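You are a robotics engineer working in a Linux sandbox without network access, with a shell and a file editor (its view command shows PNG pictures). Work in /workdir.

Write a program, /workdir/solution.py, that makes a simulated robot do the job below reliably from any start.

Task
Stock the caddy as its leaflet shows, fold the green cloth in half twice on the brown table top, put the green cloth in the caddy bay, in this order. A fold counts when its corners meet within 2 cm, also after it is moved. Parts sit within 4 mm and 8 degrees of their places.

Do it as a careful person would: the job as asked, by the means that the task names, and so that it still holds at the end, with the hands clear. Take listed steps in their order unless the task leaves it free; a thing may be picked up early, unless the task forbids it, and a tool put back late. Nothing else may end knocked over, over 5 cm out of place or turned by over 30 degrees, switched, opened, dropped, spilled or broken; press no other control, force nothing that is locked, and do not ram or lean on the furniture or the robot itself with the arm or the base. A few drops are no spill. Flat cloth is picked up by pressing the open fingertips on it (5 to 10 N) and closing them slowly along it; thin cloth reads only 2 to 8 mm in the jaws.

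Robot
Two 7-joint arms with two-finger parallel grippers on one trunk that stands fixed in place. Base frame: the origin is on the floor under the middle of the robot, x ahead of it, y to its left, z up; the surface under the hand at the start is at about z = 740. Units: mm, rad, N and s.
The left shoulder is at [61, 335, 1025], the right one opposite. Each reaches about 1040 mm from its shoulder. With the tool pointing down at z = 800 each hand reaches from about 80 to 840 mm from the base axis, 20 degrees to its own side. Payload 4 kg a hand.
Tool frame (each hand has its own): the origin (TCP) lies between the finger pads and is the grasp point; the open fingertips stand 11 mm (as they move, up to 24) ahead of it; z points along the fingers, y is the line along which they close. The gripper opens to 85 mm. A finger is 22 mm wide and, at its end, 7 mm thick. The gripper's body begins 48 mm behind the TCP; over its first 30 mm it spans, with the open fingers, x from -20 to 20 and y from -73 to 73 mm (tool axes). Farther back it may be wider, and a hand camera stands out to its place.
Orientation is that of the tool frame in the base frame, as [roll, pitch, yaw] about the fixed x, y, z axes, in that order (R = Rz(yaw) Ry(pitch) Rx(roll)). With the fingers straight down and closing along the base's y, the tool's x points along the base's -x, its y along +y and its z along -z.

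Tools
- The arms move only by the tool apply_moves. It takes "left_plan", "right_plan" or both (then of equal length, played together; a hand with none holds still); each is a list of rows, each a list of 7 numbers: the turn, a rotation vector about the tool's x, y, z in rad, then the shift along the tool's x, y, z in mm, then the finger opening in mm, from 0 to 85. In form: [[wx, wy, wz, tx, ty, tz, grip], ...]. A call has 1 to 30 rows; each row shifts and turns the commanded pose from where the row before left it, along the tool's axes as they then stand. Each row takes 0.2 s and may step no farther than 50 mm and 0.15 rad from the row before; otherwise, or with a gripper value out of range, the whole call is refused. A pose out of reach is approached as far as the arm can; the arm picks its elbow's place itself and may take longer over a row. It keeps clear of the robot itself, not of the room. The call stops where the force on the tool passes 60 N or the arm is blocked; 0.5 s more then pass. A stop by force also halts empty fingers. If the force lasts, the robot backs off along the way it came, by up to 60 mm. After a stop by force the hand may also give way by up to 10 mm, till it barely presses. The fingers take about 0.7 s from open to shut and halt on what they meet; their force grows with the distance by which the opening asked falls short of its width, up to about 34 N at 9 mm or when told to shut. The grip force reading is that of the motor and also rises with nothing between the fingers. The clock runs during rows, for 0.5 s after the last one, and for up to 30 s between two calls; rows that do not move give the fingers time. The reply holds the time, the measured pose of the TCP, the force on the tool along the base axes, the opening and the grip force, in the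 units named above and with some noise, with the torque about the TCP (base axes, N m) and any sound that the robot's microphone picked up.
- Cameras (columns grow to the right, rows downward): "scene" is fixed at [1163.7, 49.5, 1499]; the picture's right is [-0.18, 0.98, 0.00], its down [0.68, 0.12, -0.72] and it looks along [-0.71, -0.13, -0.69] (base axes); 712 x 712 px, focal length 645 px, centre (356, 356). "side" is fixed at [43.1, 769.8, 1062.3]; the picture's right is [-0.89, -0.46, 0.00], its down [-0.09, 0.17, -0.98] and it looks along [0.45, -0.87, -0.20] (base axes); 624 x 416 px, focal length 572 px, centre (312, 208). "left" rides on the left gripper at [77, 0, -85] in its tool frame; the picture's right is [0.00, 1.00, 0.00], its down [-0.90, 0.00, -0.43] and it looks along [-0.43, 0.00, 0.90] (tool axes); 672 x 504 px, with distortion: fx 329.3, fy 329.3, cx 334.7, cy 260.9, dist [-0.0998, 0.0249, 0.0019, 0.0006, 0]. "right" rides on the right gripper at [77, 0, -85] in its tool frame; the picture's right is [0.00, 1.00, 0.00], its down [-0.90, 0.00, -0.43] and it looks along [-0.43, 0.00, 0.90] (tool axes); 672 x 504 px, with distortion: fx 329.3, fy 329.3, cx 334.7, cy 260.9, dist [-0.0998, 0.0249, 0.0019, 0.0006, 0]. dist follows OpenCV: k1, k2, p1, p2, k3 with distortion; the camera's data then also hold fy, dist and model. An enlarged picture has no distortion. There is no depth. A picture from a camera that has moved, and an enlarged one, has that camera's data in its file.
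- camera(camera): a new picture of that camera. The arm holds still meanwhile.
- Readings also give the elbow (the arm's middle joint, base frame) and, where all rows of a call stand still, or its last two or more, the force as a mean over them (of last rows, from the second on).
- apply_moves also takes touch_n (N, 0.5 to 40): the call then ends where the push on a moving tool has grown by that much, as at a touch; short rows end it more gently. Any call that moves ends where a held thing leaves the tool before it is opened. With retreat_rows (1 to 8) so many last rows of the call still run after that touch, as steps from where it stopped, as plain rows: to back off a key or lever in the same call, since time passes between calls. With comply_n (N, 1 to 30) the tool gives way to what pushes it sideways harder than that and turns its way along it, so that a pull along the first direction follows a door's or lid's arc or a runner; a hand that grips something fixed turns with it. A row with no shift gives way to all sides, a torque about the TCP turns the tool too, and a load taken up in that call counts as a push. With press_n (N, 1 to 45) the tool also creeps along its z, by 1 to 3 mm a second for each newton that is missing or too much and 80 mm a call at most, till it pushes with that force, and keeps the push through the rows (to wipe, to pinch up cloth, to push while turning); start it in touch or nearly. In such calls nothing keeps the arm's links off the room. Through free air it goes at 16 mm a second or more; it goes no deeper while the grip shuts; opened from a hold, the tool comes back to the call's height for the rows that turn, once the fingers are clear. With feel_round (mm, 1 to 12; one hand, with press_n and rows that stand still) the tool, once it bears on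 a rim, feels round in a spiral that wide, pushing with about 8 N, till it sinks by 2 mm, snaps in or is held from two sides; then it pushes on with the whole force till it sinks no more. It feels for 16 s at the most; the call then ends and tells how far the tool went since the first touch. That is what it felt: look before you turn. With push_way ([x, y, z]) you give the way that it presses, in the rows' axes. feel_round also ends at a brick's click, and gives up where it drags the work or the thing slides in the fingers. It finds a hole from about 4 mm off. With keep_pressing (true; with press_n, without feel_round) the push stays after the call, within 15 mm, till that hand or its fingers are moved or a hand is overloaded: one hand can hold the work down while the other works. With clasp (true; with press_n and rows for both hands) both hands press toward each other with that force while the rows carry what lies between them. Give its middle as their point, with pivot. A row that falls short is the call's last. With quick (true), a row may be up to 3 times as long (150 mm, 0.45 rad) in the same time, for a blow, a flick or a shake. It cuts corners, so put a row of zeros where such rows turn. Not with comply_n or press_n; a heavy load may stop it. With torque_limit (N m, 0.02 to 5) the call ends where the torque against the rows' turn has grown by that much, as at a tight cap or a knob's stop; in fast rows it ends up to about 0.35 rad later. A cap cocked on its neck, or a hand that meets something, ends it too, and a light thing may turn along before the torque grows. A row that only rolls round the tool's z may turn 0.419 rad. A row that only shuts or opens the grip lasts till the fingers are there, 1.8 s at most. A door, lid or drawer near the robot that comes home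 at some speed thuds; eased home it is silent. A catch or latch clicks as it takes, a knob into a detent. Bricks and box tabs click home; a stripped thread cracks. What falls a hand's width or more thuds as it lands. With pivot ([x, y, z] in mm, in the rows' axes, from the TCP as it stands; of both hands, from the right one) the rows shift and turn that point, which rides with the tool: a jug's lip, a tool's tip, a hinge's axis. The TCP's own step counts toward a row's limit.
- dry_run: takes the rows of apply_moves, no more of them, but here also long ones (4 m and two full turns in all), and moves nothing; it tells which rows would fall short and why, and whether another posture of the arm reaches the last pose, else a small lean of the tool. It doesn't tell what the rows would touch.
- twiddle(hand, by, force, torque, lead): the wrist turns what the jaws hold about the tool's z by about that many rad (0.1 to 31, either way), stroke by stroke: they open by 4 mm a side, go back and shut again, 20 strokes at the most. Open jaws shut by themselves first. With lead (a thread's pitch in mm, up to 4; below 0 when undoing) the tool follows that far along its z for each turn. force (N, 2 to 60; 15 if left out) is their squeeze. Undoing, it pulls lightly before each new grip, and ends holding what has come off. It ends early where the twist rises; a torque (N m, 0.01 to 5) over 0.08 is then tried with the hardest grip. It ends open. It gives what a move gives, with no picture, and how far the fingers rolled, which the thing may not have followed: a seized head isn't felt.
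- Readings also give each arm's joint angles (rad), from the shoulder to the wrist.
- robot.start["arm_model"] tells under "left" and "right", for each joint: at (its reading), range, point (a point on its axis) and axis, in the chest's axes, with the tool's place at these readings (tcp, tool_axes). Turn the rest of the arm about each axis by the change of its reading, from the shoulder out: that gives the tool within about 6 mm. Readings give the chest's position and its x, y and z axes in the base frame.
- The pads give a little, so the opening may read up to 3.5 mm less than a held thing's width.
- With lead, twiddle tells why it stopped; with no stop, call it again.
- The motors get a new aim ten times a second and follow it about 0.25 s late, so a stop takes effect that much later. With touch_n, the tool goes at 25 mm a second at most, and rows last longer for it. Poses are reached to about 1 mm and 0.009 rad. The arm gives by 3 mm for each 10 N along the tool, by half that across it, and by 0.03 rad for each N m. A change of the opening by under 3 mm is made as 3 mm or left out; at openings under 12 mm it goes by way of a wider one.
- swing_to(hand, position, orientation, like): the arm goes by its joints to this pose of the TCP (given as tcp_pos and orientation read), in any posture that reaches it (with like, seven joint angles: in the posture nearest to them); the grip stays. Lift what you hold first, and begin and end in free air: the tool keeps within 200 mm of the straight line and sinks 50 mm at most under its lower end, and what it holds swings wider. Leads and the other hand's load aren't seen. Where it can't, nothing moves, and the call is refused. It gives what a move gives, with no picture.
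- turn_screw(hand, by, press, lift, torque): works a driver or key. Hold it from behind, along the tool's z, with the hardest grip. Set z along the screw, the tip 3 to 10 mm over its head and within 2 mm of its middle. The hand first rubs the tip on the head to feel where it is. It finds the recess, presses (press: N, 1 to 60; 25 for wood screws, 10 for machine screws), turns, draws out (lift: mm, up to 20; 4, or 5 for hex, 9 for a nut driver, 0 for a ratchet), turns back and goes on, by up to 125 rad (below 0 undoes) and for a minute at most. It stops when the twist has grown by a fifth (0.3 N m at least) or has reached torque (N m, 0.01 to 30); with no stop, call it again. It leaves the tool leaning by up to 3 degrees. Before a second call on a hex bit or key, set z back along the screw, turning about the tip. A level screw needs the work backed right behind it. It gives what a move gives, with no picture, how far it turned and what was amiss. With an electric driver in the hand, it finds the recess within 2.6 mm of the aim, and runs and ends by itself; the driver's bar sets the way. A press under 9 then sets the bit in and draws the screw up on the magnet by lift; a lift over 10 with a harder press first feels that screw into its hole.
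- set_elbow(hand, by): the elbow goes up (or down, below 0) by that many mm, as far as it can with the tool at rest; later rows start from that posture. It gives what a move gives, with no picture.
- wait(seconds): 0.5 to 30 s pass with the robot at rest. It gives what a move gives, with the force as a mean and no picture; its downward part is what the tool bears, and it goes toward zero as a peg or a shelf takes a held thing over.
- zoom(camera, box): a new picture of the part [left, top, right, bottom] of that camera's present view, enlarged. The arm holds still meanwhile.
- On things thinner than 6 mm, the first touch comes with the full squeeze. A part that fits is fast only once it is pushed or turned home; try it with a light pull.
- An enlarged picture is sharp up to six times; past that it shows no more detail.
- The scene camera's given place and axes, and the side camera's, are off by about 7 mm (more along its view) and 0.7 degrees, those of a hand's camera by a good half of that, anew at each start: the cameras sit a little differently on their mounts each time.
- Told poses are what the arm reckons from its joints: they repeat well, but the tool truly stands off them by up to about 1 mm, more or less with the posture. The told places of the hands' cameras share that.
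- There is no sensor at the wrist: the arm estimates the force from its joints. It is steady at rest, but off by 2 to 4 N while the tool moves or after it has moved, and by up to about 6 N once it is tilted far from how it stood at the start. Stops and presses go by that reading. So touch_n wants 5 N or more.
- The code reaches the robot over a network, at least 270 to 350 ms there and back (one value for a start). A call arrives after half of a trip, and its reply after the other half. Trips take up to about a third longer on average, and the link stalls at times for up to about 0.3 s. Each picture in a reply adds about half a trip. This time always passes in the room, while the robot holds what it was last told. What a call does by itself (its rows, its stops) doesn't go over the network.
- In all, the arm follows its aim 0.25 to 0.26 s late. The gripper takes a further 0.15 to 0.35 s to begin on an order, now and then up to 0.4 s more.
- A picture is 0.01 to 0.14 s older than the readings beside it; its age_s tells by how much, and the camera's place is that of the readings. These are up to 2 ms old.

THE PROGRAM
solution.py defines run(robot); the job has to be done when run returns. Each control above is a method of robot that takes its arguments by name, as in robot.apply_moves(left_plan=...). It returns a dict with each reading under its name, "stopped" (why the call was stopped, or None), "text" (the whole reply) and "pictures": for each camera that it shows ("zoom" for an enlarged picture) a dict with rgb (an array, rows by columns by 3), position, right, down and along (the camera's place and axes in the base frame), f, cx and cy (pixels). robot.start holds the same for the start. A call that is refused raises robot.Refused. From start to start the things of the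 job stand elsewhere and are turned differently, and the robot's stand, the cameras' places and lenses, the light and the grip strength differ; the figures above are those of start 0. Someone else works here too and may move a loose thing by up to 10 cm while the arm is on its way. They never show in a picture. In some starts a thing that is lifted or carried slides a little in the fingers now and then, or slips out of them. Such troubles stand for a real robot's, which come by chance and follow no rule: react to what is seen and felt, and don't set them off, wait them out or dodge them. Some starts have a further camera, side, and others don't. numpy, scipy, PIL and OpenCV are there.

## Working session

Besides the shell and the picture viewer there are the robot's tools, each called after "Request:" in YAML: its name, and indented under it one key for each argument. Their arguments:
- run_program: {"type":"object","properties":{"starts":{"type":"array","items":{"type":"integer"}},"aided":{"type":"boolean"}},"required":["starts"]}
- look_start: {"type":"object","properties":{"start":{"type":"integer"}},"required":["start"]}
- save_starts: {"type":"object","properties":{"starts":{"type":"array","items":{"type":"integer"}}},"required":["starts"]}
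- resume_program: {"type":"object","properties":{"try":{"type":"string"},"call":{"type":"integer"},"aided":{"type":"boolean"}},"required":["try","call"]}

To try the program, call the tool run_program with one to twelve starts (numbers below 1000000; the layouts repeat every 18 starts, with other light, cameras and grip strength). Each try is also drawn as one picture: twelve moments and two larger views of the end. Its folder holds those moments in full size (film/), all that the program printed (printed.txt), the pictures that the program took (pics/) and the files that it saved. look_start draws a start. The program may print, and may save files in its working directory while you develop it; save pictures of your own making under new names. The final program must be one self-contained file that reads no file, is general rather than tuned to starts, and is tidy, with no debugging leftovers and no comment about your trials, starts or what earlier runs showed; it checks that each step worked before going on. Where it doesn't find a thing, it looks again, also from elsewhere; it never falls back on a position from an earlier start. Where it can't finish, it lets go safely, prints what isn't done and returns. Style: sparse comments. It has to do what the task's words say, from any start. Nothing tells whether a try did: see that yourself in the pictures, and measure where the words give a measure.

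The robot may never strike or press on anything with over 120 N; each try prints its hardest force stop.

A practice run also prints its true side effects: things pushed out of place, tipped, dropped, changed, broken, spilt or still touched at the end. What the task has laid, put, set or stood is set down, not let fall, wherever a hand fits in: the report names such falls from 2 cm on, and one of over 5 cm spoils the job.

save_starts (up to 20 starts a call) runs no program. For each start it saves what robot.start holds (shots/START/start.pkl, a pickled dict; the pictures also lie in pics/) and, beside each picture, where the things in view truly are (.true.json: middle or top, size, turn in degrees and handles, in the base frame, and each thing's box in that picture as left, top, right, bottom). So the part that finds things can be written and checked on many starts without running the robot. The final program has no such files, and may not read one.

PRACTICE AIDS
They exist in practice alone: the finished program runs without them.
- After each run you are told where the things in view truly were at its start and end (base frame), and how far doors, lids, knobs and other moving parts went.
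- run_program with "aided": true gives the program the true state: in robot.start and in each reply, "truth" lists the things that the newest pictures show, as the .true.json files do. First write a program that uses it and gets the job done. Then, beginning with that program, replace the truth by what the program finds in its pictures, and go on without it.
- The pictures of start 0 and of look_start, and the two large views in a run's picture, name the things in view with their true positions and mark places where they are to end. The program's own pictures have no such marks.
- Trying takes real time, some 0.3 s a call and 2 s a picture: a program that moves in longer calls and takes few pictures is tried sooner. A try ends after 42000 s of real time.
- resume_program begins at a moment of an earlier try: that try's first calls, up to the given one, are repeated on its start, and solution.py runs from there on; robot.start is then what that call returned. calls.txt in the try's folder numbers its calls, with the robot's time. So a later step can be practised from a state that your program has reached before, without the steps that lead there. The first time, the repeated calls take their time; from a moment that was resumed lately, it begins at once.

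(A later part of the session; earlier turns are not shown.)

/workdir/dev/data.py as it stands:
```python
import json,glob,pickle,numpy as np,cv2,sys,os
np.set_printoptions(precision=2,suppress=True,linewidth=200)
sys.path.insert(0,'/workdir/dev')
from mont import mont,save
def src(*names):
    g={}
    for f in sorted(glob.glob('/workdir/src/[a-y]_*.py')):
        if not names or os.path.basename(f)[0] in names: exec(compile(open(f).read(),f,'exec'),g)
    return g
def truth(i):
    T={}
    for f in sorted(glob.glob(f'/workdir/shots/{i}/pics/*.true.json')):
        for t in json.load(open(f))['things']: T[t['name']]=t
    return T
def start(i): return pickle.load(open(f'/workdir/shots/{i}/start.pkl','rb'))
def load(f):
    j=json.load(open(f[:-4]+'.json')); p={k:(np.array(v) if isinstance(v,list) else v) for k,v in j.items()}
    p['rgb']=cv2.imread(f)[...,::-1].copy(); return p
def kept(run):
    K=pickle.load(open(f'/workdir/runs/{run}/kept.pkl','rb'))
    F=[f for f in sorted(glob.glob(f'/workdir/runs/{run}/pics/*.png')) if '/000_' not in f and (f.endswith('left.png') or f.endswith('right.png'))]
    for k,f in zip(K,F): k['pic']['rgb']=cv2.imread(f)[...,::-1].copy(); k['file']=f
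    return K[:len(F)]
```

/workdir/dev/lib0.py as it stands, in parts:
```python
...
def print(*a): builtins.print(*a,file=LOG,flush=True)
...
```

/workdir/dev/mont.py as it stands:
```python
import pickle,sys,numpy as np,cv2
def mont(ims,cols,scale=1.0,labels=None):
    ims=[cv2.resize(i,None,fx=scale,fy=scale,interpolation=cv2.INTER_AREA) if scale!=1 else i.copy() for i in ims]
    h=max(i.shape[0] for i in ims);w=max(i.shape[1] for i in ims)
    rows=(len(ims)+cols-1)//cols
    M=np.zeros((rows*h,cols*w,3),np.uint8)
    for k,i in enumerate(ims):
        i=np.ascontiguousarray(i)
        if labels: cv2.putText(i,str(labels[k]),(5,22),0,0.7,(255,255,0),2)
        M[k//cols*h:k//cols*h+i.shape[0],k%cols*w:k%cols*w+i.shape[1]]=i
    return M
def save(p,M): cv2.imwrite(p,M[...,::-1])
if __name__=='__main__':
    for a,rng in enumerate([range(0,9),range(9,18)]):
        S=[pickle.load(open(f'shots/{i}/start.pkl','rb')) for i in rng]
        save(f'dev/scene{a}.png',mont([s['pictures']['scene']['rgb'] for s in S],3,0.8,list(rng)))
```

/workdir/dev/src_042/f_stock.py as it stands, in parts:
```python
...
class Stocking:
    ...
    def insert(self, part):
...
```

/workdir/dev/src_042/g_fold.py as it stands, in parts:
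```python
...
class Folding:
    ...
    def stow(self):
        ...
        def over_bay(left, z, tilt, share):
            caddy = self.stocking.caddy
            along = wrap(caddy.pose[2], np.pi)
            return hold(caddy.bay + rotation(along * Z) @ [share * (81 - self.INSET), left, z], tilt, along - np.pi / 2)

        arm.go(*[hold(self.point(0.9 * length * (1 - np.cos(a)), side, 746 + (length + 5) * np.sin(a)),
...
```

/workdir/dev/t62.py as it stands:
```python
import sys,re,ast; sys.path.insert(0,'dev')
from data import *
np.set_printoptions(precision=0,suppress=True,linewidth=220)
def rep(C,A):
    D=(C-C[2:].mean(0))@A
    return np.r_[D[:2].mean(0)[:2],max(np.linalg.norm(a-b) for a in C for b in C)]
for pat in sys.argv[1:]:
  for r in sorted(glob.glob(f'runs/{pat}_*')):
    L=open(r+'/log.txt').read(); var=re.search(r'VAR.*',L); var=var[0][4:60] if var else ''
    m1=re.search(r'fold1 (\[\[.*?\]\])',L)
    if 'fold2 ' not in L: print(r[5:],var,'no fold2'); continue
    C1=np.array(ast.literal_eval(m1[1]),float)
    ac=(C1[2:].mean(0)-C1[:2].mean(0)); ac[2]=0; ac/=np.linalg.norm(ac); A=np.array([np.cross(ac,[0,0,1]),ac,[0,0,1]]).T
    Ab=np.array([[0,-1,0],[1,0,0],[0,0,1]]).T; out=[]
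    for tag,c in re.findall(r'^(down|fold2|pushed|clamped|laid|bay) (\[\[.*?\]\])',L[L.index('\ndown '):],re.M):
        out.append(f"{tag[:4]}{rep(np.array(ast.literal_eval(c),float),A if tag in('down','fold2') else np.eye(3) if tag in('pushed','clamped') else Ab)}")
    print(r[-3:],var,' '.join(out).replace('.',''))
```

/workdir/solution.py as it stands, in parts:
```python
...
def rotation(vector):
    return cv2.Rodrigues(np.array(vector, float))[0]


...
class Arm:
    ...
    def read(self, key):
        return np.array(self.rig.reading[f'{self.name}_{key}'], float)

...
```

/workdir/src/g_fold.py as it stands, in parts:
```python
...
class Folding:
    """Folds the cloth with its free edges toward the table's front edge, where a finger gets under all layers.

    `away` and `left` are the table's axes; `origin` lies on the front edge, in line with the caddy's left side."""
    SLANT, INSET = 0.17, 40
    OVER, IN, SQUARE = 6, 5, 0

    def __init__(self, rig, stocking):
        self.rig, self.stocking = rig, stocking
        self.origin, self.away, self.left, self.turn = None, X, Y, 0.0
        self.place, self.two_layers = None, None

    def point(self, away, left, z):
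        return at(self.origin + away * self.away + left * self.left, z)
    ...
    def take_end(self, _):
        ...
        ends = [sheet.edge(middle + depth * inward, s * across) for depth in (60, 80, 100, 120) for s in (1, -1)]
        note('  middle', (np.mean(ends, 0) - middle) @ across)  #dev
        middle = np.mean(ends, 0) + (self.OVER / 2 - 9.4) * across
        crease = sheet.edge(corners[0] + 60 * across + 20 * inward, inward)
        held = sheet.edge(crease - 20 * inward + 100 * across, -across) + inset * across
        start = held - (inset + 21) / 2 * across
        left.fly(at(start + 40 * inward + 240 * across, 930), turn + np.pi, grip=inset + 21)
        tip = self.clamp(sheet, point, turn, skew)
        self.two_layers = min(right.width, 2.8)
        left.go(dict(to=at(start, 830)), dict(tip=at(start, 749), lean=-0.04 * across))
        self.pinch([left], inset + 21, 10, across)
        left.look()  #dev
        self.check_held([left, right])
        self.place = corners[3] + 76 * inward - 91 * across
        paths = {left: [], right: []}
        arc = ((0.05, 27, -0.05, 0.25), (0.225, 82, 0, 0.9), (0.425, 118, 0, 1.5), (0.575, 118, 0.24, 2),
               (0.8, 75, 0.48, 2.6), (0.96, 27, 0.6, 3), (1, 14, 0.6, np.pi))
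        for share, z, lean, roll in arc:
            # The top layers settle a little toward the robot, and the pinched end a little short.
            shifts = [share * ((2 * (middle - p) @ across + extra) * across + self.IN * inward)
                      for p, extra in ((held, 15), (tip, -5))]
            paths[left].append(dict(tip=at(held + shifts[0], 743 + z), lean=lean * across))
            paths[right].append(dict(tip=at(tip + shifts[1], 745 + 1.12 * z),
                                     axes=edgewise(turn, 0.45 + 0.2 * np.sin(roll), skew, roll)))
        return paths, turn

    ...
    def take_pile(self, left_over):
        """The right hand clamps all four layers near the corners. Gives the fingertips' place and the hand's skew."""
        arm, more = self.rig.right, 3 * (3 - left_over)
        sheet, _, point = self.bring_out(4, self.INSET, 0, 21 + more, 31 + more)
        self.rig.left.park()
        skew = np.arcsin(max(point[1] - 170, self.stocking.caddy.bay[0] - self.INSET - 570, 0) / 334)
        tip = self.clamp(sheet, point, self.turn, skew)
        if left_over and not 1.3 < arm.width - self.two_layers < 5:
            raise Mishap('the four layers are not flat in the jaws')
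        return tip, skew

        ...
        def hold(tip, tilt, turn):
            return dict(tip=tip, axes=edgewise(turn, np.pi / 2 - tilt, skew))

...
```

```bash
cd /workdir; cat src/f_stock.py
```

```text
# ---------------------------------------------------------------- stocking

def hand_points(grip):
    """Points on the outside of the fingers, the gripper and its camera, in the tool frame."""
    tip, half = tip_reach(grip), grip / 2
    points = [(x * wide, y * side, z) for x in (-1, 0, 1) for y in (-1, 1) for wide, side, z in (
        (11, half, tip), (11, half + 8, tip), (11, half + 11, tip - 18), (12, half + 16, tip - 35),
        (16, half + 27, tip - 48), (20, 63 + grip / 8, -52), (20, 63 + grip / 8, -80), (20, 30, -48))]
    points += [(*p[:2], z) for p in 45 * ring(12) for z in (-80, -120)]
    points += [(x, y, -72) for x in (45, 65, 95) for y in (-46, -23, 0, 23, 46)]
    return np.array(points, float)


def clearance(points, posts):
    """Least distance of the points from upright cylinders (place, radius, top)."""
    return min([np.maximum(np.hypot(*(points[:, :2] - place[:2]).T) - radius, points[:, 2] - top).min()
                for place, radius, top in posts] + [99.0])


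def upright_tilt(axis):
    """How far the hand leans, away from its camera, when a part with this axis in the tool frame is upright."""
    return np.arctan2(axis[0], -axis[2])


def resting_tilt(axis):
    """The tilt at which the hand sets such a part down: upright if it can lean that far, else lying."""
    if abs(axis[1]) > 0.7:
        return 0.0
    tilt = upright_tilt(axis)
    return tilt if abs(tilt) < 0.7 else wrap(tilt + np.pi / 2, np.pi)


class Stocking:
    """Finds the caddy and the parts and seats them, with the right hand. `held` is (foot, axis) in the tool frame."""
    LEEWAY = 18  # Room under a carried part: enough if it slides in the fingers, little to fall if it slips out.

    def __init__(self, rig):
        self.rig, self.arm, self.parts = rig, rig.right, leaflet_parts()
        self.caddy, self.held, self.span, self.misses = None, None, 0, 0

    def views_round(self, place):
        turns = (-1, 0, 1) if self.arm.pose()[3] < np.pi else (1, 0, -1)
        return [self.arm.look_at(place - 35 * k * Y, np.pi + k * np.pi / 2, 400) for k in turns]

    def survey(self):
        """Finds the caddy and the parts beside it, and sets the hand camera's mount by the caddy."""
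        arm, views = self.arm, self.rig.start_views()
        self.rig.left.swing(self.rig.left.home)
        older = [view for view in views if view.mount is arm.mount]
        guess = spot_caddy(older) or spot_caddy(views)
        arm.swing(arm.vantage(guess.centre if guess else arm.position, np.pi, 400))
        for attempt in range(4):
            views = self.views_round((guess.centre if guess else at((560, -300 + 150 * attempt), 0)) + 95 * Y)
            guess = spot_caddy(views)
            self.caddy = guess and fit_caddy(guess, views + older, (14, 8, 4, 3), arm.mount)
            if self.caddy:
                self.spot_parts(views)
                for part in self.parts:
                    if part.foot is None:
                        self.find(part)
                return
            arm.mount[:], older = 0, []
            guess = guess or spot_caddy(self.rig.fixed_views())
        raise Failed('the caddy was not found')

    def refit(self, views, guess=None):
        """Sharpens the caddy's place; tells whether the pictures show it where it was, or where guessed."""
        covers = [part.body(part.foot, part.axis, 3) for part in self.parts if part.foot is not None]
        caddy = fit_caddy(guess or self.caddy, views, (14, 8, 4, 3) if guess else (5, 3, 2), covers=covers)
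        note('  caddy', caddy and caddy.point(-127, 0, 0) - self.caddy.point(-127, 0, 0))  #dev
        if caddy:
            self.caddy = caddy
            for part in self.parts:
                part.foot = caddy.point(*part.seat) if part.seated else part.foot
        return caddy is not None

    def follow(self, views):
        """As refit, but also takes up a caddy that was moved."""
        return self.refit(views) or self.refit(views, spot_caddy(views))

    def find_caddy(self):
        for offset in (0, 150 * Y, -150 * Y):
            views = self.views_round(self.caddy.centre + offset)
            if self.refit(views, spot_caddy(views)):
                return
        raise Failed('the caddy was not found again')

    def spot_parts(self, views):
        """Notes where the pictures show the parts that are still loose; gives those."""
        poses = {part: spot_part(views, part, self.caddy) for part in self.parts if not part.seated}
        for part, pose in poses.items():
            part.foot, part.axis = pose or (part.foot, part.axis)
            told(self.rig, part, pose and pose[0], f'spot {pose and pose[1]}')  #dev
        return [part for part, pose in poses.items() if pose]

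    def find(self, part):
        """Looks for the part where it was last seen, and then over the rest of the table."""
        places = [self.caddy.centre + offset for offset in (150 * Y, 0, 330 * Y, -200 * Y)]
        for place in places if part.foot is None else [part.foot, *places]:
            views = self.views_round(place)
            if not self.follow(views):
                self.find_caddy()
            if part in self.spot_parts(views):
                return
        raise Failed(f'the {part.name} was not found')

    def posts(self, but):
        """What stands on the table and on the caddy."""
        posts = [(self.caddy.point(*Caddy.PEG, 0), 8, Caddy.PEG_TOP)]
        for part in self.parts:
            if part is not but and part.foot is not None:
                top = part.body(part.foot, part.axis)[:, 2].max()
                posts += [(part.foot + k * part.height * part.axis, part.radius, top) for k in (0, 0.5, 1)]
        return posts

    def room(self, part, position, yaw, lean, grip):
        """How much room the hand has in this pose."""
        points = position + hand_points(grip) @ attitude(yaw, lean).T
        own, outside = self.caddy.own(points), self.caddy.outside(points)
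        inside = np.min([own[:, 0] - Caddy.BAY[0], Caddy.BAY[1] - own[:, 0], Caddy.BAY[2] - abs(own[:, 1])], 0)
        above = 2 * (own[:, 2] - np.where(own[:, 0] < Caddy.BAY[0] - 8, Caddy.BLOCK, Caddy.RIM))
        # The leaflet may stand right behind a far part, leaning back.
        behind = max(part.body(part.foot, part.axis, 8)[:, 0].max(), self.caddy.centre[0] + Caddy.HALF[0] + 20)
        return min(clearance(points, self.posts(part)), np.max([outside, inside, above], 0).min(),
                   (behind + 0.4 * (points[:, 2] - TABLE) - points[:, 0]).min())

    def grasps(self, part):
        """Ways to take the part: the TCP's place, the yaw, the tilt and the span between the jaws."""
        across = 2 * part.radius
        if part.standing:
            tip = part.foot + part.hold * part.axis
            for yaw, tilt in product(np.arange(24) * np.pi / 12, np.arange(-4, 5) * 0.15):
                yield tip + Z * (tip_reach(across) * np.cos(tilt) + 11 * abs(tilt)), yaw, tilt, across
            return
        quarters, shifts = (range(4), (0, -1, 1)) if part.axis[2] < 0.25 else ((0, 2), (0, 1, 1.6))
        ways = list(product(quarters, np.arange(-2, 3) * 0.25, shifts))
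        # To stand a lying part up the hand leans far over its top, and there is room for that only toward the right.
        for quarter, tilt, shift in ways + [(0, 0.95, 0)] * bool(part.axis[1] < -0.8):
            yaw, span = angle_of(part.axis) + quarter * np.pi / 2, part.height if quarter % 2 else across
            along = attitude(yaw, tilt * heading(yaw))[:, 2]
            aside = 4 * heading(yaw) if quarter % 2 else 9 * part.axis
            tip = part.foot + part.axis * part.height / 2 + 8 * along + shift * aside
            tip[2] = max(tip[2], part.body(part.foot, part.axis)[:, 2].min() + 5 + 11 * np.sin(abs(tilt)))
            yield tip - tip_reach(span) * along, yaw, tilt, span

    def best_grasp(self, part):
        """The one with most room, or None. The hand leans only as far as the reach asks, or to stand the part up."""
        options = []
        for position, yaw, tilt, span in self.grasps(part):
            lean = tilt * heading(yaw)
            axis = part.axis @ attitude(yaw, lean)
            if self.arm.reaches(position + 60 * Z, yaw, lean) and -0.65 < resting_tilt(axis) < 0.9:
                room = self.room(part, position, yaw, lean, min(span + 18, 85))
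                stands = -axis[2] > 0.78 and room > 4
                turn = abs(self.arm.roll(position, yaw, lean) - np.pi)
                merit = min(room, 20) + 40 * stands - 25 * abs(tilt) - 12 * (span == part.height) - turn
                options += [(merit, position, yaw, tilt, span)] * bool(room > 3)
        note('  grasp merit', options and round(max(o[0] for o in options)))  #dev
        return max(options, key=lambda o: o[0])[1:] if options else None

    def nudge(self, part):
        """Draws the part away from the caddy's walls with the shut fingertips on top of it."""
        arm, caddy, middle = self.arm, self.caddy, part.foot + 0.45 * part.height * part.axis
        own, top = caddy.own(middle)[:2], middle[2] + (0.55 * part.height if part.standing else part.radius)
        high = part.body(part.foot, part.axis)[:, 2].max() + 25 - top
        out = own - np.clip(own, np.negative(Caddy.HALF), Caddy.HALF)
        way = unit(caddy.axes[:, :2] @ out if out.any() else at(caddy.bay - middle, 0))
        goal = at(middle, top + tip_reach(0))
        yaws = [yaw for yaw in angle_of(way) + np.arange(4) * np.pi / 2 if arm.reaches(goal + 65 * Z, yaw)]
        if not yaws:
            raise Failed(f'the {part.name} is out of reach')
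        yaw = max(yaws, key=lambda a: min(self.room(part, goal, a, LEVEL, 0), 6) + 9 * abs(heading(a) @ way))
        arm.fly(goal + high * Z, yaw, grip=0)
        arm.go(dict(to=goal - 8 * Z), touch_n=6, step=3)
        note('nudge', arm.position - goal, arm.read('contact_force'), way)  #dev
        arm.go(dict(by=22 * way), dict(by=40 * Z), step=5)

    def seat_yaw(self, part):
        """The yaw with most room at the part's seat."""
        options = []
        for yaw in self.caddy.pose[2] + np.arange(0, 2 * np.pi, np.pi / 8):
            lean = upright_tilt(self.held[1]) * heading(yaw)
            position = self.caddy.point(*part.seat) - attitude(yaw, lean) @ self.held[0]
            if self.arm.reaches(position + 80 * Z, yaw, lean):
                room = self.room(part, position, yaw, lean, 2 * part.radius + 14)
                inward = -heading(yaw) @ unit(self.caddy.centre - at(position, 0))
                options.append((min(room, 18) + 3 * inward - abs(self.arm.roll(position, yaw, lean) - np.pi), yaw))
        if not options:
            raise Mishap(f'the seat of the {part.name} is out of reach')
        return max(options)[1]

    def measure(self, view, part, reaches):
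        """Sharpens the part's place; tells whether the picture shows it there."""
        mark = part.foot + part.mark_middle * part.axis

        def placing(x):
            axis = rotation(x[2] * Z) @ part.axis
            return mark + at(x, 0) - part.mark_middle * axis, axis

        swing = 0.01 if part.shows_axis else 1e-4
        foot, axis, agree = fit_part([view], part, placing, np.array([2, 2, swing]) * reaches[0], reaches)
        told(self.rig, part, foot, f'measure {agree:.2f} {evidence(view, part, foot, axis):.2f}')  #dev
        if agree > 0.3:
            part.foot, part.axis = foot, axis
        # A lying part may hide most of its mark behind its body.
        return agree > 0.3 and evidence(view, part, foot, axis) > (0.3 if part.standing else 0.1)

    def pick(self, part, position, yaw, tilt, span):
        arm, self.span = self.arm, span
        lean, middle = tilt * heading(yaw), part.height / 2
        offset = position - part.foot - middle * part.axis
        above = Z * (part.body(part.foot, part.axis)[:, 2].max() + 18 + tip_reach(self.span) - position[2])
        arm.fly(arm.pulled_in(at(position, CRUISE), lean), yaw, lean, grip=min(self.span + 18, 85))
        for reaches in ((9, 5, 2.5), (4, 2.5, 1.5)):
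            if not self.measure(arm.look(), part, reaches):
                raise Mishap(f'the {part.name} is not where it was')
            position = part.foot + middle * part.axis + offset
            arm.go(dict(to=position + above))
        if arm.go(dict(to=position + above - 10 * Z), dict(to=position), touch_n=12):
            raise Mishap(f'the hand met something on its way to the {part.name}')
        arm.go(dict(grip=self.span - 7), rest=2)
        note('grip', part.name, arm.width, arm.read('finger_force'), 'tilt', round(tilt, 2), 'yaw', round(yaw, 2))  #dev
        if not self.holding():
            raise Mishap(f'the {part.name} is not in the jaws')
        view = arm.look()
        self.measure(view, part, (3, 2, 1.5))
        self.note_held(view, part)

    def holding(self):
        return -4.5 < self.arm.width - self.span < 4

    def note_held(self, view, part):
        self.held = (part.foot - self.arm.position) @ self.arm.axes, part.axis @ self.arm.axes
        part.in_camera = view.local(part.foot), part.axis @ view.pose()[1]

    def in_hand(self, view, part):
        """Notes how the part now sits in the jaws: as before, unless the picture clearly shows that it slid."""
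        if not self.holding():
            raise Mishap(f'the {part.name} slipped')
        (eye, axes), grasp, across = view.pose(), self.arm.position, self.arm.axes[:, 1]
        foot, axis = eye + axes @ part.in_camera[0], axes @ part.in_camera[1]

        def fit(sunk, tipped):
            def placing(x):
                turn = rotation((tipped + x[2]) * part.shows_axis * across)
                return grasp + turn @ (foot - grasp) - (sunk + x[0]) * Z + x[1] * np.cross(across, Z), turn @ axis
            return fit_part([view], part, placing, np.array([4, 3, 0.05]), (3, 2, 1.5))

        now = fit(0, 0)
        for tips in ([0], np.arange(-3, 4) * 0.1)[:1 + part.shows_axis]:
            if now[2] < 0.7:
                best = max((fit(sunk, tipped) for sunk in range(0, 21, 3) for tipped in tips),
                           key=lambda f: f[2] - np.linalg.norm(f[0] - foot) / 200)
                now = best if best[2] > now[2] + 0.15 else now
        note('  in hand', (now[0] - foot) @ self.arm.axes, 57 * (now[1] - axis), round(now[2], 2), self.arm.width)  #dev
        part.foot, part.axis = now[:2] if now[2] > 0.7 and np.linalg.norm(now[0] - foot) > 2 else (foot, axis)
        told(self.rig, part, part.foot, 'held')  #dev
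        self.note_held(view, part)

    def ground(self, part, points):
        """The least height at which to pass each of these places."""
        heights = np.where(self.caddy.outside(points) < 12, Caddy.RIM + self.LEEWAY, TABLE + 9)
        for place, radius, top in self.posts(part):
            near = np.linalg.norm((points - place)[..., :2], axis=-1) < radius + 11
            heights = np.maximum(heights, (top + self.LEEWAY) * near)
        return heights

    def carry(self, part, foot, yaw, tilt):
        """Takes the held part's foot to that place by the lowest way: straight, or round by the bay."""
        arm, lean = self.arm, tilt * heading(yaw)
        start = arm.pose()
        end = arm.changed(start, dict(to=foot - attitude(yaw, lean) @ self.held[0], yaw=yaw, lean=lean))
        core = np.linspace(self.held[0], self.held[0] + part.height * self.held[1], 5)
        points, shares = np.r_[hand_points(self.span), part.body(*self.held), core], np.linspace(0, 1, 41)[:, None]

        def route(bow, turned):
            poses = start + (end - start) * np.where(np.arange(8) < 3, shares, np.minimum(shares / turned, 1))
            poses[:, :3] += bow * np.sin(np.pi * shares ** 1.5) * self.caddy.axes[:, 0]
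            way = np.array([at(p, 0) + points @ attitude(p[3], p[4:7]).T for p in poses])
            poses[:, 2] = maximum_filter1d((self.ground(part, way) - way[..., 2]).max(1), 9)
            return poses[::4]

        def cost(poses):
            legs = np.diff(poses, axis=0)
            rows = np.maximum(np.linalg.norm(legs[:, :3], axis=1) / 35, np.linalg.norm(legs[:, 3:7], axis=1) / 0.14)
            reached = all(arm.reaches(p[:3], p[3], p[4:7]) for p in poses[1:-1])
            return not reached, rows @ (poses[1:, 2] - TABLE - np.linalg.norm(self.held[0]) + 10) ** 2

        poses = min((route(*way) for way in product((0, 40, 80, 120, 160), (0.5, 1))), key=cost)
        note('  route', *(poses[:, 2] - TABLE - np.linalg.norm(self.held[0])).astype(int))  #dev
        arm.go(*[dict(to=p[:3], yaw=p[3], lean=p[4:7]) for p in (*poses, end)], step=35)

    def line_up(self, part):
        """Brings the part over its seat, until a picture shows both as they were thought to be."""
        confirmed = False
        for _ in range(5):
            held, above = self.held, self.caddy.point(*part.seat[:2], max(part.entry, Caddy.RIM) + self.LEEWAY)
            self.carry(part, above, self.seat_yaw(part), upright_tilt(held[1]))
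            view = self.arm.look()
            self.in_hand(view, part)
            if not (self.follow([view]) or confirmed):
                self.find_caddy()
                confirmed = dist(self.caddy.point(*part.seat), above) < 2
            elif (dist(self.caddy.point(*part.seat), above) < 6 and np.linalg.norm(self.held[0] - held[0]) < 4
                  and abs(upright_tilt(self.held[1]) - upright_tilt(held[1])) < 0.07):
                return
        raise Mishap(f'the {part.name} could not be lined up with its seat')

    def insert(self, part):
        arm, seat = self.arm, self.caddy.point(*part.seat)
        goal, depth = seat - arm.axes @ self.held[0], part.entry - seat[2]
        arm.go(dict(to=goal + Z * (depth + 5)))
        touched = arm.go(dict(to=goal + Z * (depth + 3)), dict(to=goal), touch_n=8, step=4)
        note('  down', touched, arm.position - goal, arm.read('contact_force'))  #dev
        if touched and arm.position[2] - goal[2] > 5:
            self.rig.play({arm: [[0] * 6 + [arm.grip]] * 3}, press_n=10, feel_round=3,
                          push_way=(-Z @ arm.axes).tolist())
            note('  felt', arm.position - goal)  #dev
        return arm.position[2] - goal[2] < min(depth - 4, 12)

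    def release(self, part):
        part.foot, part.axis = self.arm.position + self.arm.axes @ self.held[0], self.arm.axes @ self.held[1]
        self.held = None
        self.arm.go(dict(grip=min(self.span + 12, 85)))
        self.arm.go(dict(by=Z * (part.height - part.hold + 25)))

    def set_in_bay(self, part):
        """Sets the held part down in the bay: upright if it can be, else lying with its top toward the right."""
        middle, tilt = self.caddy.bay, resting_tilt(self.held[1])
        axes = {yaw: attitude(yaw, tilt * heading(yaw)) @ self.held[1] for yaw in np.pi * np.linspace(1.5, 0.5, 5)}
        yaw = min(axes, key=lambda a: (not self.arm.reaches(middle + 90 * Z, a, tilt * heading(a)),
                                       round(2 * axes[a][1])))
        foot = middle - at(part.height / 2 * axes[yaw], part.body(np.zeros(3), axes[yaw])[:, 2].min())
        self.carry(part, foot + 40 * Z, yaw, tilt)
        self.arm.go(dict(by=-20 * Z))
        self.arm.go(dict(by=-24 * Z), touch_n=7, step=4)
        self.release(part)

    def sits(self, view, part):
        self.refit([view])
        seat = self.caddy.point(*part.seat)
        foot, _, agree = fit_part([view], part, lambda x: (seat + x, Z), np.array([4, 4, 0.7]), (3, 2, 1.5))
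        told(self.rig, part, foot, f'sits {agree:.2f} {foot - seat}')  #dev
        return agree > 0.4 and dist(foot, seat) < 4 and -9 < foot[2] - seat[2] < 6

    def advance(self, part):
        """One round with the part: seats it, or first stands it in the bay if it fell. Tells whether it then sits."""
        if part.axis[2] > 0.9 and dist(part.foot + part.mark_middle * part.axis, self.caddy.point(*part.seat)) < 10:
            if self.sits(self.arm.look_at(part.foot, self.caddy.pose[2] + np.pi, 240), part):
                return True
        grasp = self.best_grasp(part)
        self.misses += 1
        if grasp is None or self.misses % 3 == 0:
            self.nudge(part)
            return False
        self.pick(part, *grasp)
        self.misses = 0
        if part.axis[2] < 0.999 or self.caddy.raised(part.foot):
            self.set_in_bay(part)
            return False
        for _ in range(3):
            self.line_up(part)
            if self.insert(part):
                self.release(part)
                return self.sits(self.arm.look(), part)
        raise Mishap(f'the {part.name} does not go into its seat')

    def let_go(self, part):
        """Frees the hand after a mishap; a part that it still holds is set down first."""
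        if self.held is not None and self.holding():
            self.set_in_bay(part)
        self.held = None
        self.arm.go(dict(grip=min(self.span + 18, 85)))

    def stock(self, part):
        for attempt in range(14):
            try:
                if attempt or part.foot is None:
                    self.let_go(part)
                    self.find(part)
                if self.advance(part):
                    part.seated, part.foot, part.axis = True, self.caddy.point(*part.seat), Z
                    return
            except Mishap as mishap:
                note('MISHAP', mishap)  #dev
                self.arm.look(); self.rig.fixed_views()  #dev
                continue
        self.let_go(part)
        raise Failed(f'the {part.name} could not be seated')
```

```bash
cd /workdir; cat > dev/t69.py <<'E'
import sys; sys.path.insert(0,'dev')
from data import *
K=kept('043_start380')
for i in (5,6,7,8):
    k=K[i]; t=k['truth']['blue caddy']; print(i,k['time'],k['pos'],k['width'],{a:t[a] for a in t if a in('centre','turn','yaw','turn_deg')}, k['truth']['filler tub']['centre'])
print(K[7]['truth']['blue caddy'].keys())
save('dev/a.png',mont([K[i]['pic']['rgb'] for i in (6,7)],2,1,['6','7']))
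E
python3 dev/t69.py; sed -n 14,26p runs/043_start380/calls.txt; ls runs/043_start380/film
```

```text
5 41.6 [ 486.6 -115.7  786. ] 48.8 {'centre': [559.0, -338.0, 773.0], 'yaw': 87.0} [487.0, -115.0, 761.0]
6 47.6 [ 683.7 -408.2  834.5] 48.8 {'centre': [559.0, -338.0, 773.0], 'yaw': 87.0} [683.0, -407.0, 810.0]
7 54.7 [ 682.  -408.   834.6] 61.2 {'centre': [577.0, -321.0, 773.0], 'yaw': 76.0} [687.0, -409.0, 767.0]
8 59.4 [ 673.5 -438.2 1055.2] 67.2 {'centre': [577.0, -321.0, 773.0], 'yaw': 76.0} [687.0, -409.0, 767.0]
dict_keys(['name', 'centre', 'size', 'yaw', 'tilt', 'foot_top_z'])
14 39.2 s apply_moves
15 41.6 s apply_moves
16 42.0 s camera
17 47.6 s apply_moves
18 48.0 s camera
19 49.5 s apply_moves
20 51.5 s apply_moves
21 53.6 s apply_moves
22 54.7 s apply_moves
23 55.1 s camera
24 56.6 s apply_moves
25 59.4 s apply_moves
26 59.7 s camera
00_0s.png
01_23s.png
02_48s.png
03_82s.png
04_102s.png
05_122s.png
06_144s.png
07_182s.png
08_217s.png
09_273s.png
10_324s.png
11_356s.png
```

View /workdir/dev/a.png

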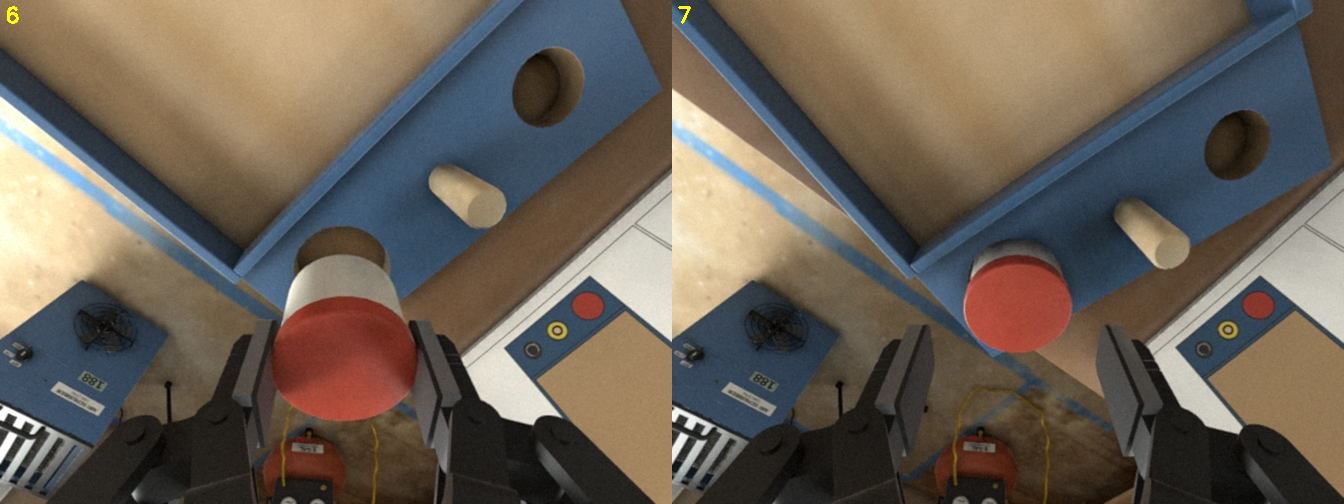

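```bash
cd /workdir; python3 dev/t62.py 038 030; grep -H ' middle' runs/043_*/log.txt | cut -c1-80; cat dev/final.sh dev/chk.py; cat dev/r042.txt | head -20
```

```text
330 6 41 down[-3 -8 36] fold[-8 -3 14] push[-6 -1 11] clam[-5  2 13] laid[10  8 32] bay[-2  3 11]
331 7 33 down[ -1 -12  32] fold[ -8 -11  19] push[ -8 -10  17] clam[-4 -3 12] laid[12  1 34] bay[ 0 -4 13]
332 8 41 down[  1 -12  31] fold[-5 -7 13] push[-5 -3 14] clam[-2 -2 16] laid[16  2 32] bay[ 5  0 12]
333 9 33 down[  1 -17  33] fold[ -5 -12  18] push[ -4 -11  19] clam[-2 -8 16] laid[ -1 -11  17] bay[ 5 -8 19]
334 10 41 down[ 2 -6 27] fold[-5 -4 11] push[-4  1 11] clam[-2  1 14] laid[10  2 31] bay[ 2  1 10]
335 11 33 down[  0 -13  33] fold[-8 -9 17] push[-6 -7 14] clam[-4 -5 15] laid[-2 -7 14] bay[ 4 -2 14]
336 12 33 down[-3 -8 31] fold[-9  1 12] push[-8  0 10] clam[-6  1 17] laid[ 2 -2 14] bay[-4 -2  9]
038_start337 13 41 no fold2
338 14 33 down[ 0 -8 30] fold[-5 -4 12] push[-5 -4 14] clam[-2 -2 13] laid[ 9 -6 21] bay[ 4  1 11]
339 15 41 down[ -2 -10  32] fold[-6 -4 12] push[-6 -4 15] clam[-1 -3 18] laid[11  0 29] bay[-2 -6 13]
340 16 33 down[ -1 -10  32] fold[-9 -8 18] push[-8 -4 13] clam[-3 -1 18] laid[ 8 -4 23] bay[-0  0  9]
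341 17 41 down[ 3 -9 29] fold[-4 -6 12] push[-3 -3 12] clam[ 1  2 12] laid[10  3 25] bay[ 5  3 11]
234 0 {'far': 31, 'extra': 6} down[  4 -12  30] fold[-5 -6 14] push[-4 -5 15] clam[ 1 -6 22] laid[26  2 40] bay[ 6 -0 12]
235 1 {'far': 20, 'extra': 6} down[ 11 -13  44] fold[ 5 -4 24] push[ 5 -2 23] clam[ 8 -1 20] laid[12 -0 26] bay[12  0 26]
236 2 {'far': 31, 'extra': 15} down[-4 -8 32] fold[-9  1 13] push[-8  4 13] clam[-7  4 16] laid[ 9  5 33] bay[-3  3 13]
237 3 {'far': 20, 'extra': 15} down[-3 -8 33] fold[-8 -1 13] push[-6  0 12] clam[-6  2 12] laid[16  3 33] bay[ 0  1 11]
238 4 {'far': 31, 'extra': 6} down[ 9 -4 30] fold[-3 -7 12] push[-5 -6 15] clam[-3 -4 15] laid[ 9  0 28] bay[ 2 -2 11]
239 5 {'far': 20, 'extra': 6} down[ -5 -11  31] fold[-12  -5  17] push[-10  -6  16] clam[-11  -5  19] laid[ 4 -1 26] bay[-6 -4 12]
246 12 {'far': 31, 'extra': 15} down[ 4 -5 28] fold[-3  2  8] push[-2  5 11] clam[-2  5 11] laid[10  8 28] bay[ 4  8 13]
247 13 {'far': 20, 'extra': 15} down[  2 -12  31] fold[-3 -7 14] push[-2 -2 13] clam[-0 -1 13] laid[ 9  0 25] bay[ 4  0 12]
248 14 {'far': 31, 'extra': 6} down[  3 -10  40] fold[-7 -3 11] push[-6 -2 14] clam[-4 -1 16] laid[18 -2 34] bay[ 0 -2 11]
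249 15 {'far': 20, 'extra': 6} down[  3 -16  33] fold[ -7 -13  18] push[ -5 -12  18] clam[ -2 -10  19] laid[18 -2 29] bay[ 1 -8 15]
250 16 {'far': 31, 'extra': 15} down[ 4 -6 30] fold[-5 -6 14] push[-2  4 11] clam[ 2  6 15] laid[11  7 27] bay[ 5  5 14]
251 17 {'far': 20, 'extra': 15} down[  3 -11  32] fold[-6 -6 14] push[-4 -2 13] clam[-2  0 13] laid[13  2 34] bay[ 2  0 12]
runs/043_start378/log.txt:  middle 9.067649420179833
runs/043_start379/log.txt:  middle 10.42197284893082
runs/043_start380/log.txt:  middle 9.102548229231065
runs/043_start381/log.txt:  middle 8.631035754033144
runs/043_start382/log.txt:  middle 10.642610294695507
runs/043_start383/log.txt:  middle 8.615789535325911
runs/043_start390/log.txt:  middle 9.72187761697416
runs/043_start391/log.txt:  middle 10.96678721816365
runs/043_start392/log.txt:  middle 10.328298684814422
runs/043_start393/log.txt:  middle 11.220323574540524
runs/043_start394/log.txt:  middle 7.602293902828333
runs/043_start395/log.txt:  middle 10.230420087584783
#!/bin/bash
cd /workdir; cat src/[a-y]_*.py | grep -v '#dev$' | sed 's/except Mishap as mishap:/except Mishap:/' > ${1:-solution.py}; python3 -m pyflakes ${1:-solution.py}; python3 -c "compile(open('${1:-solution.py}').read(),'s','exec')"; wc -l ${1:-solution.py}
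import numpy as np,sys,itertools
for line in open(sys.argv[1]):
    v=list(map(float,line.split())); n=int(v[0]); cx,cy,turn=v[1:4]; P=np.array(v[4:13]).reshape(3,3); C=np.array(v[13:25]).reshape(4,3)
    a=np.radians(turn+90); R=np.array([[np.cos(a),-np.sin(a)],[np.sin(a),np.cos(a)]])
    own=(P[:,:2]-[cx,cy])@R; off=np.linalg.norm(own-[[-127.6,60.1],[-127.3,-6],[-127.6,-62]],axis=1)
    print(n,'seat',off.round(1),'z',P[:,2]-[767,800,779],'corners',round(max(np.linalg.norm(p-q) for p,q in itertools.combinations(C,2)),1))
364 513 -364 -91 387 -302 767 386 -367 800 385 -425 779 629 -287 750 620 -294 752 632 -292 747 624 -292 749
365 612 -221 -94 489 -153 767 484 -219 800 481 -275 779 734 -153 749 727 -158 752 734 -149 747 728 -149 749
366 521 -358 -84 388 -314 767 396 -378 800 402 -435 779 628 -267 750 623 -274 752 630 -270 747 623 -271 748
367 538 -224 -89 408 -166 767 409 -233 800 412 -288 779 650 -147 749 641 -152 752 649 -146 747 644 -147 749
368 557 -333 -90 431 -273 767 430 -339 800 429 -395 779 677 -259 750 671 -265 752 676 -259 747 670 -260 749
369 604 -321 -92 478 -256 767 476 -322 800 474 -378 779 718 -243 750 716 -252 752 721 -249 747 714 -250 748
370 553 -318 -89 424 -262 767 425 -329 800 426 -384 779 671 -241 750 663 -249 752 669 -240 747 664 -242 749
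371 550 -361 -89 421 -304 767 422 -370 800 424 -427 779 659 -276 750 653 -285 752 656 -275 747 654 -277 749
372 587 -319 -94 463 -251 767 459 -316 800 456 -373 779 706 -249 750 700 -257 752 704 -251 747 700 -252 749
373 600 -366 -93 476 -299 767 473 -365 800 470 -422 779 722 -293 750 716 -301 752 721 -296 747 715 -297 749
374 668 -266 -90 541 -206 767 540 -272 800 540 -328 779 783 -188 750 776 -195 752 783 -193 747 777 -194 749
375 571 -251 89 697 -315 767 698 -249 800 701 -193 779 620 -177 750 612 -181 752 617 -175 747 611 -176 749
```

```bash
cd /workdir; cp src/g_fold.py dev/g_fold_043.py; cp dev/src_042/g_fold.py src/g_fold.py; python3 - <<'E'
f='src/g_fold.py'; s=open(f).read()
def rep(a,b):
    global s
    assert s.count(a)==1,a
    s=s.replace(a,b)
rep("""        self.origin, self.away, self.left, self.turn = None, X, Y, 0.0
        self.place, self.two_layers = None, None
""","""        self.origin, self.away, self.left, self.turn, self.place = None, X, Y, 0.0, None
""")
rep("""        self.two_layers = min(right.width, 2.8)
""","")
rep("((held, 15), (tip, -5))","((held, 21), (tip, 1))")
rep("arm, more = self.rig.right, 3 * (3 - left_over)","arm, more = self.rig.right, 3 * (left_over < 3)")
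rep("""        if left_over and not 1.3 < arm.width - self.two_layers < 5:
""","""        # Four layers read about 4 mm, a little less in a harder grip.
        if left_over and not 4.5 - arm.read('finger_force') / 40 < arm.width < 7.5:
""")
rep("""            return hold(caddy.bay + rotation(along * Z) @ [share * (81 - self.INSET), left, z], tilt, along - np.pi / 2)
""","""            place = caddy.bay + rotation(along * Z) @ [share * (81 - self.INSET), left, z]
            return hold(place, tilt, along - np.pi / 2 - self.ASKEW)
""")
rep("    SLANT, INSET = 0.17, 40\n","    SLANT, INSET, ASKEW = 0.17, 40, 0.08\n")
open(f,'w').write(s)
E
dev/final.sh; python3 dev/lint.py solution.py; awk 'length>120' solution.py; diff dev/final_042.py solution.py; cp solution.py dev/final_044.py; rm -rf dev/src_044; cp -r src dev/src_044; md5sum solution.py
```

```text
1520 solution.py
unused def run
1222c1222
<     SLANT, INSET = 0.17, 40
---
>     SLANT, INSET, ASKEW = 0.17, 40, 0.08
1226,1227c1226
<         self.origin, self.away, self.left, self.turn = None, X, Y, 0.0
<         self.place, self.two_layers = None, None
---
>         self.origin, self.away, self.left, self.turn, self.place = None, X, Y, 0.0, None
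1420d1418
<         self.two_layers = min(right.width, 2.8)
1431c1429
<                       for p, extra in ((held, 15), (tip, -5))]
---
>                       for p, extra in ((held, 21), (tip, 1))]
1455c1453
<         arm, more = self.rig.right, 3 * (3 - left_over)
---
>         arm, more = self.rig.right, 3 * (left_over < 3)
1460c1458,1459
<         if left_over and not 1.3 < arm.width - self.two_layers < 5:
---
>         # Four layers read about 4 mm, a little less in a harder grip.
>         if left_over and not 4.5 - arm.read('finger_force') / 40 < arm.width < 7.5:
1476c1475,1476
<             return hold(caddy.bay + rotation(along * Z) @ [share * (81 - self.INSET), left, z], tilt, along - np.pi / 2)
---
>             place = caddy.bay + rotation(along * Z) @ [share * (81 - self.INSET), left, z]
>             return hold(place, tilt, along - np.pi / 2 - self.ASKEW)
16c6fb8af6e5a8c035dda42c7a51068e  solution.py
python3.13: No module named pyflakes
```

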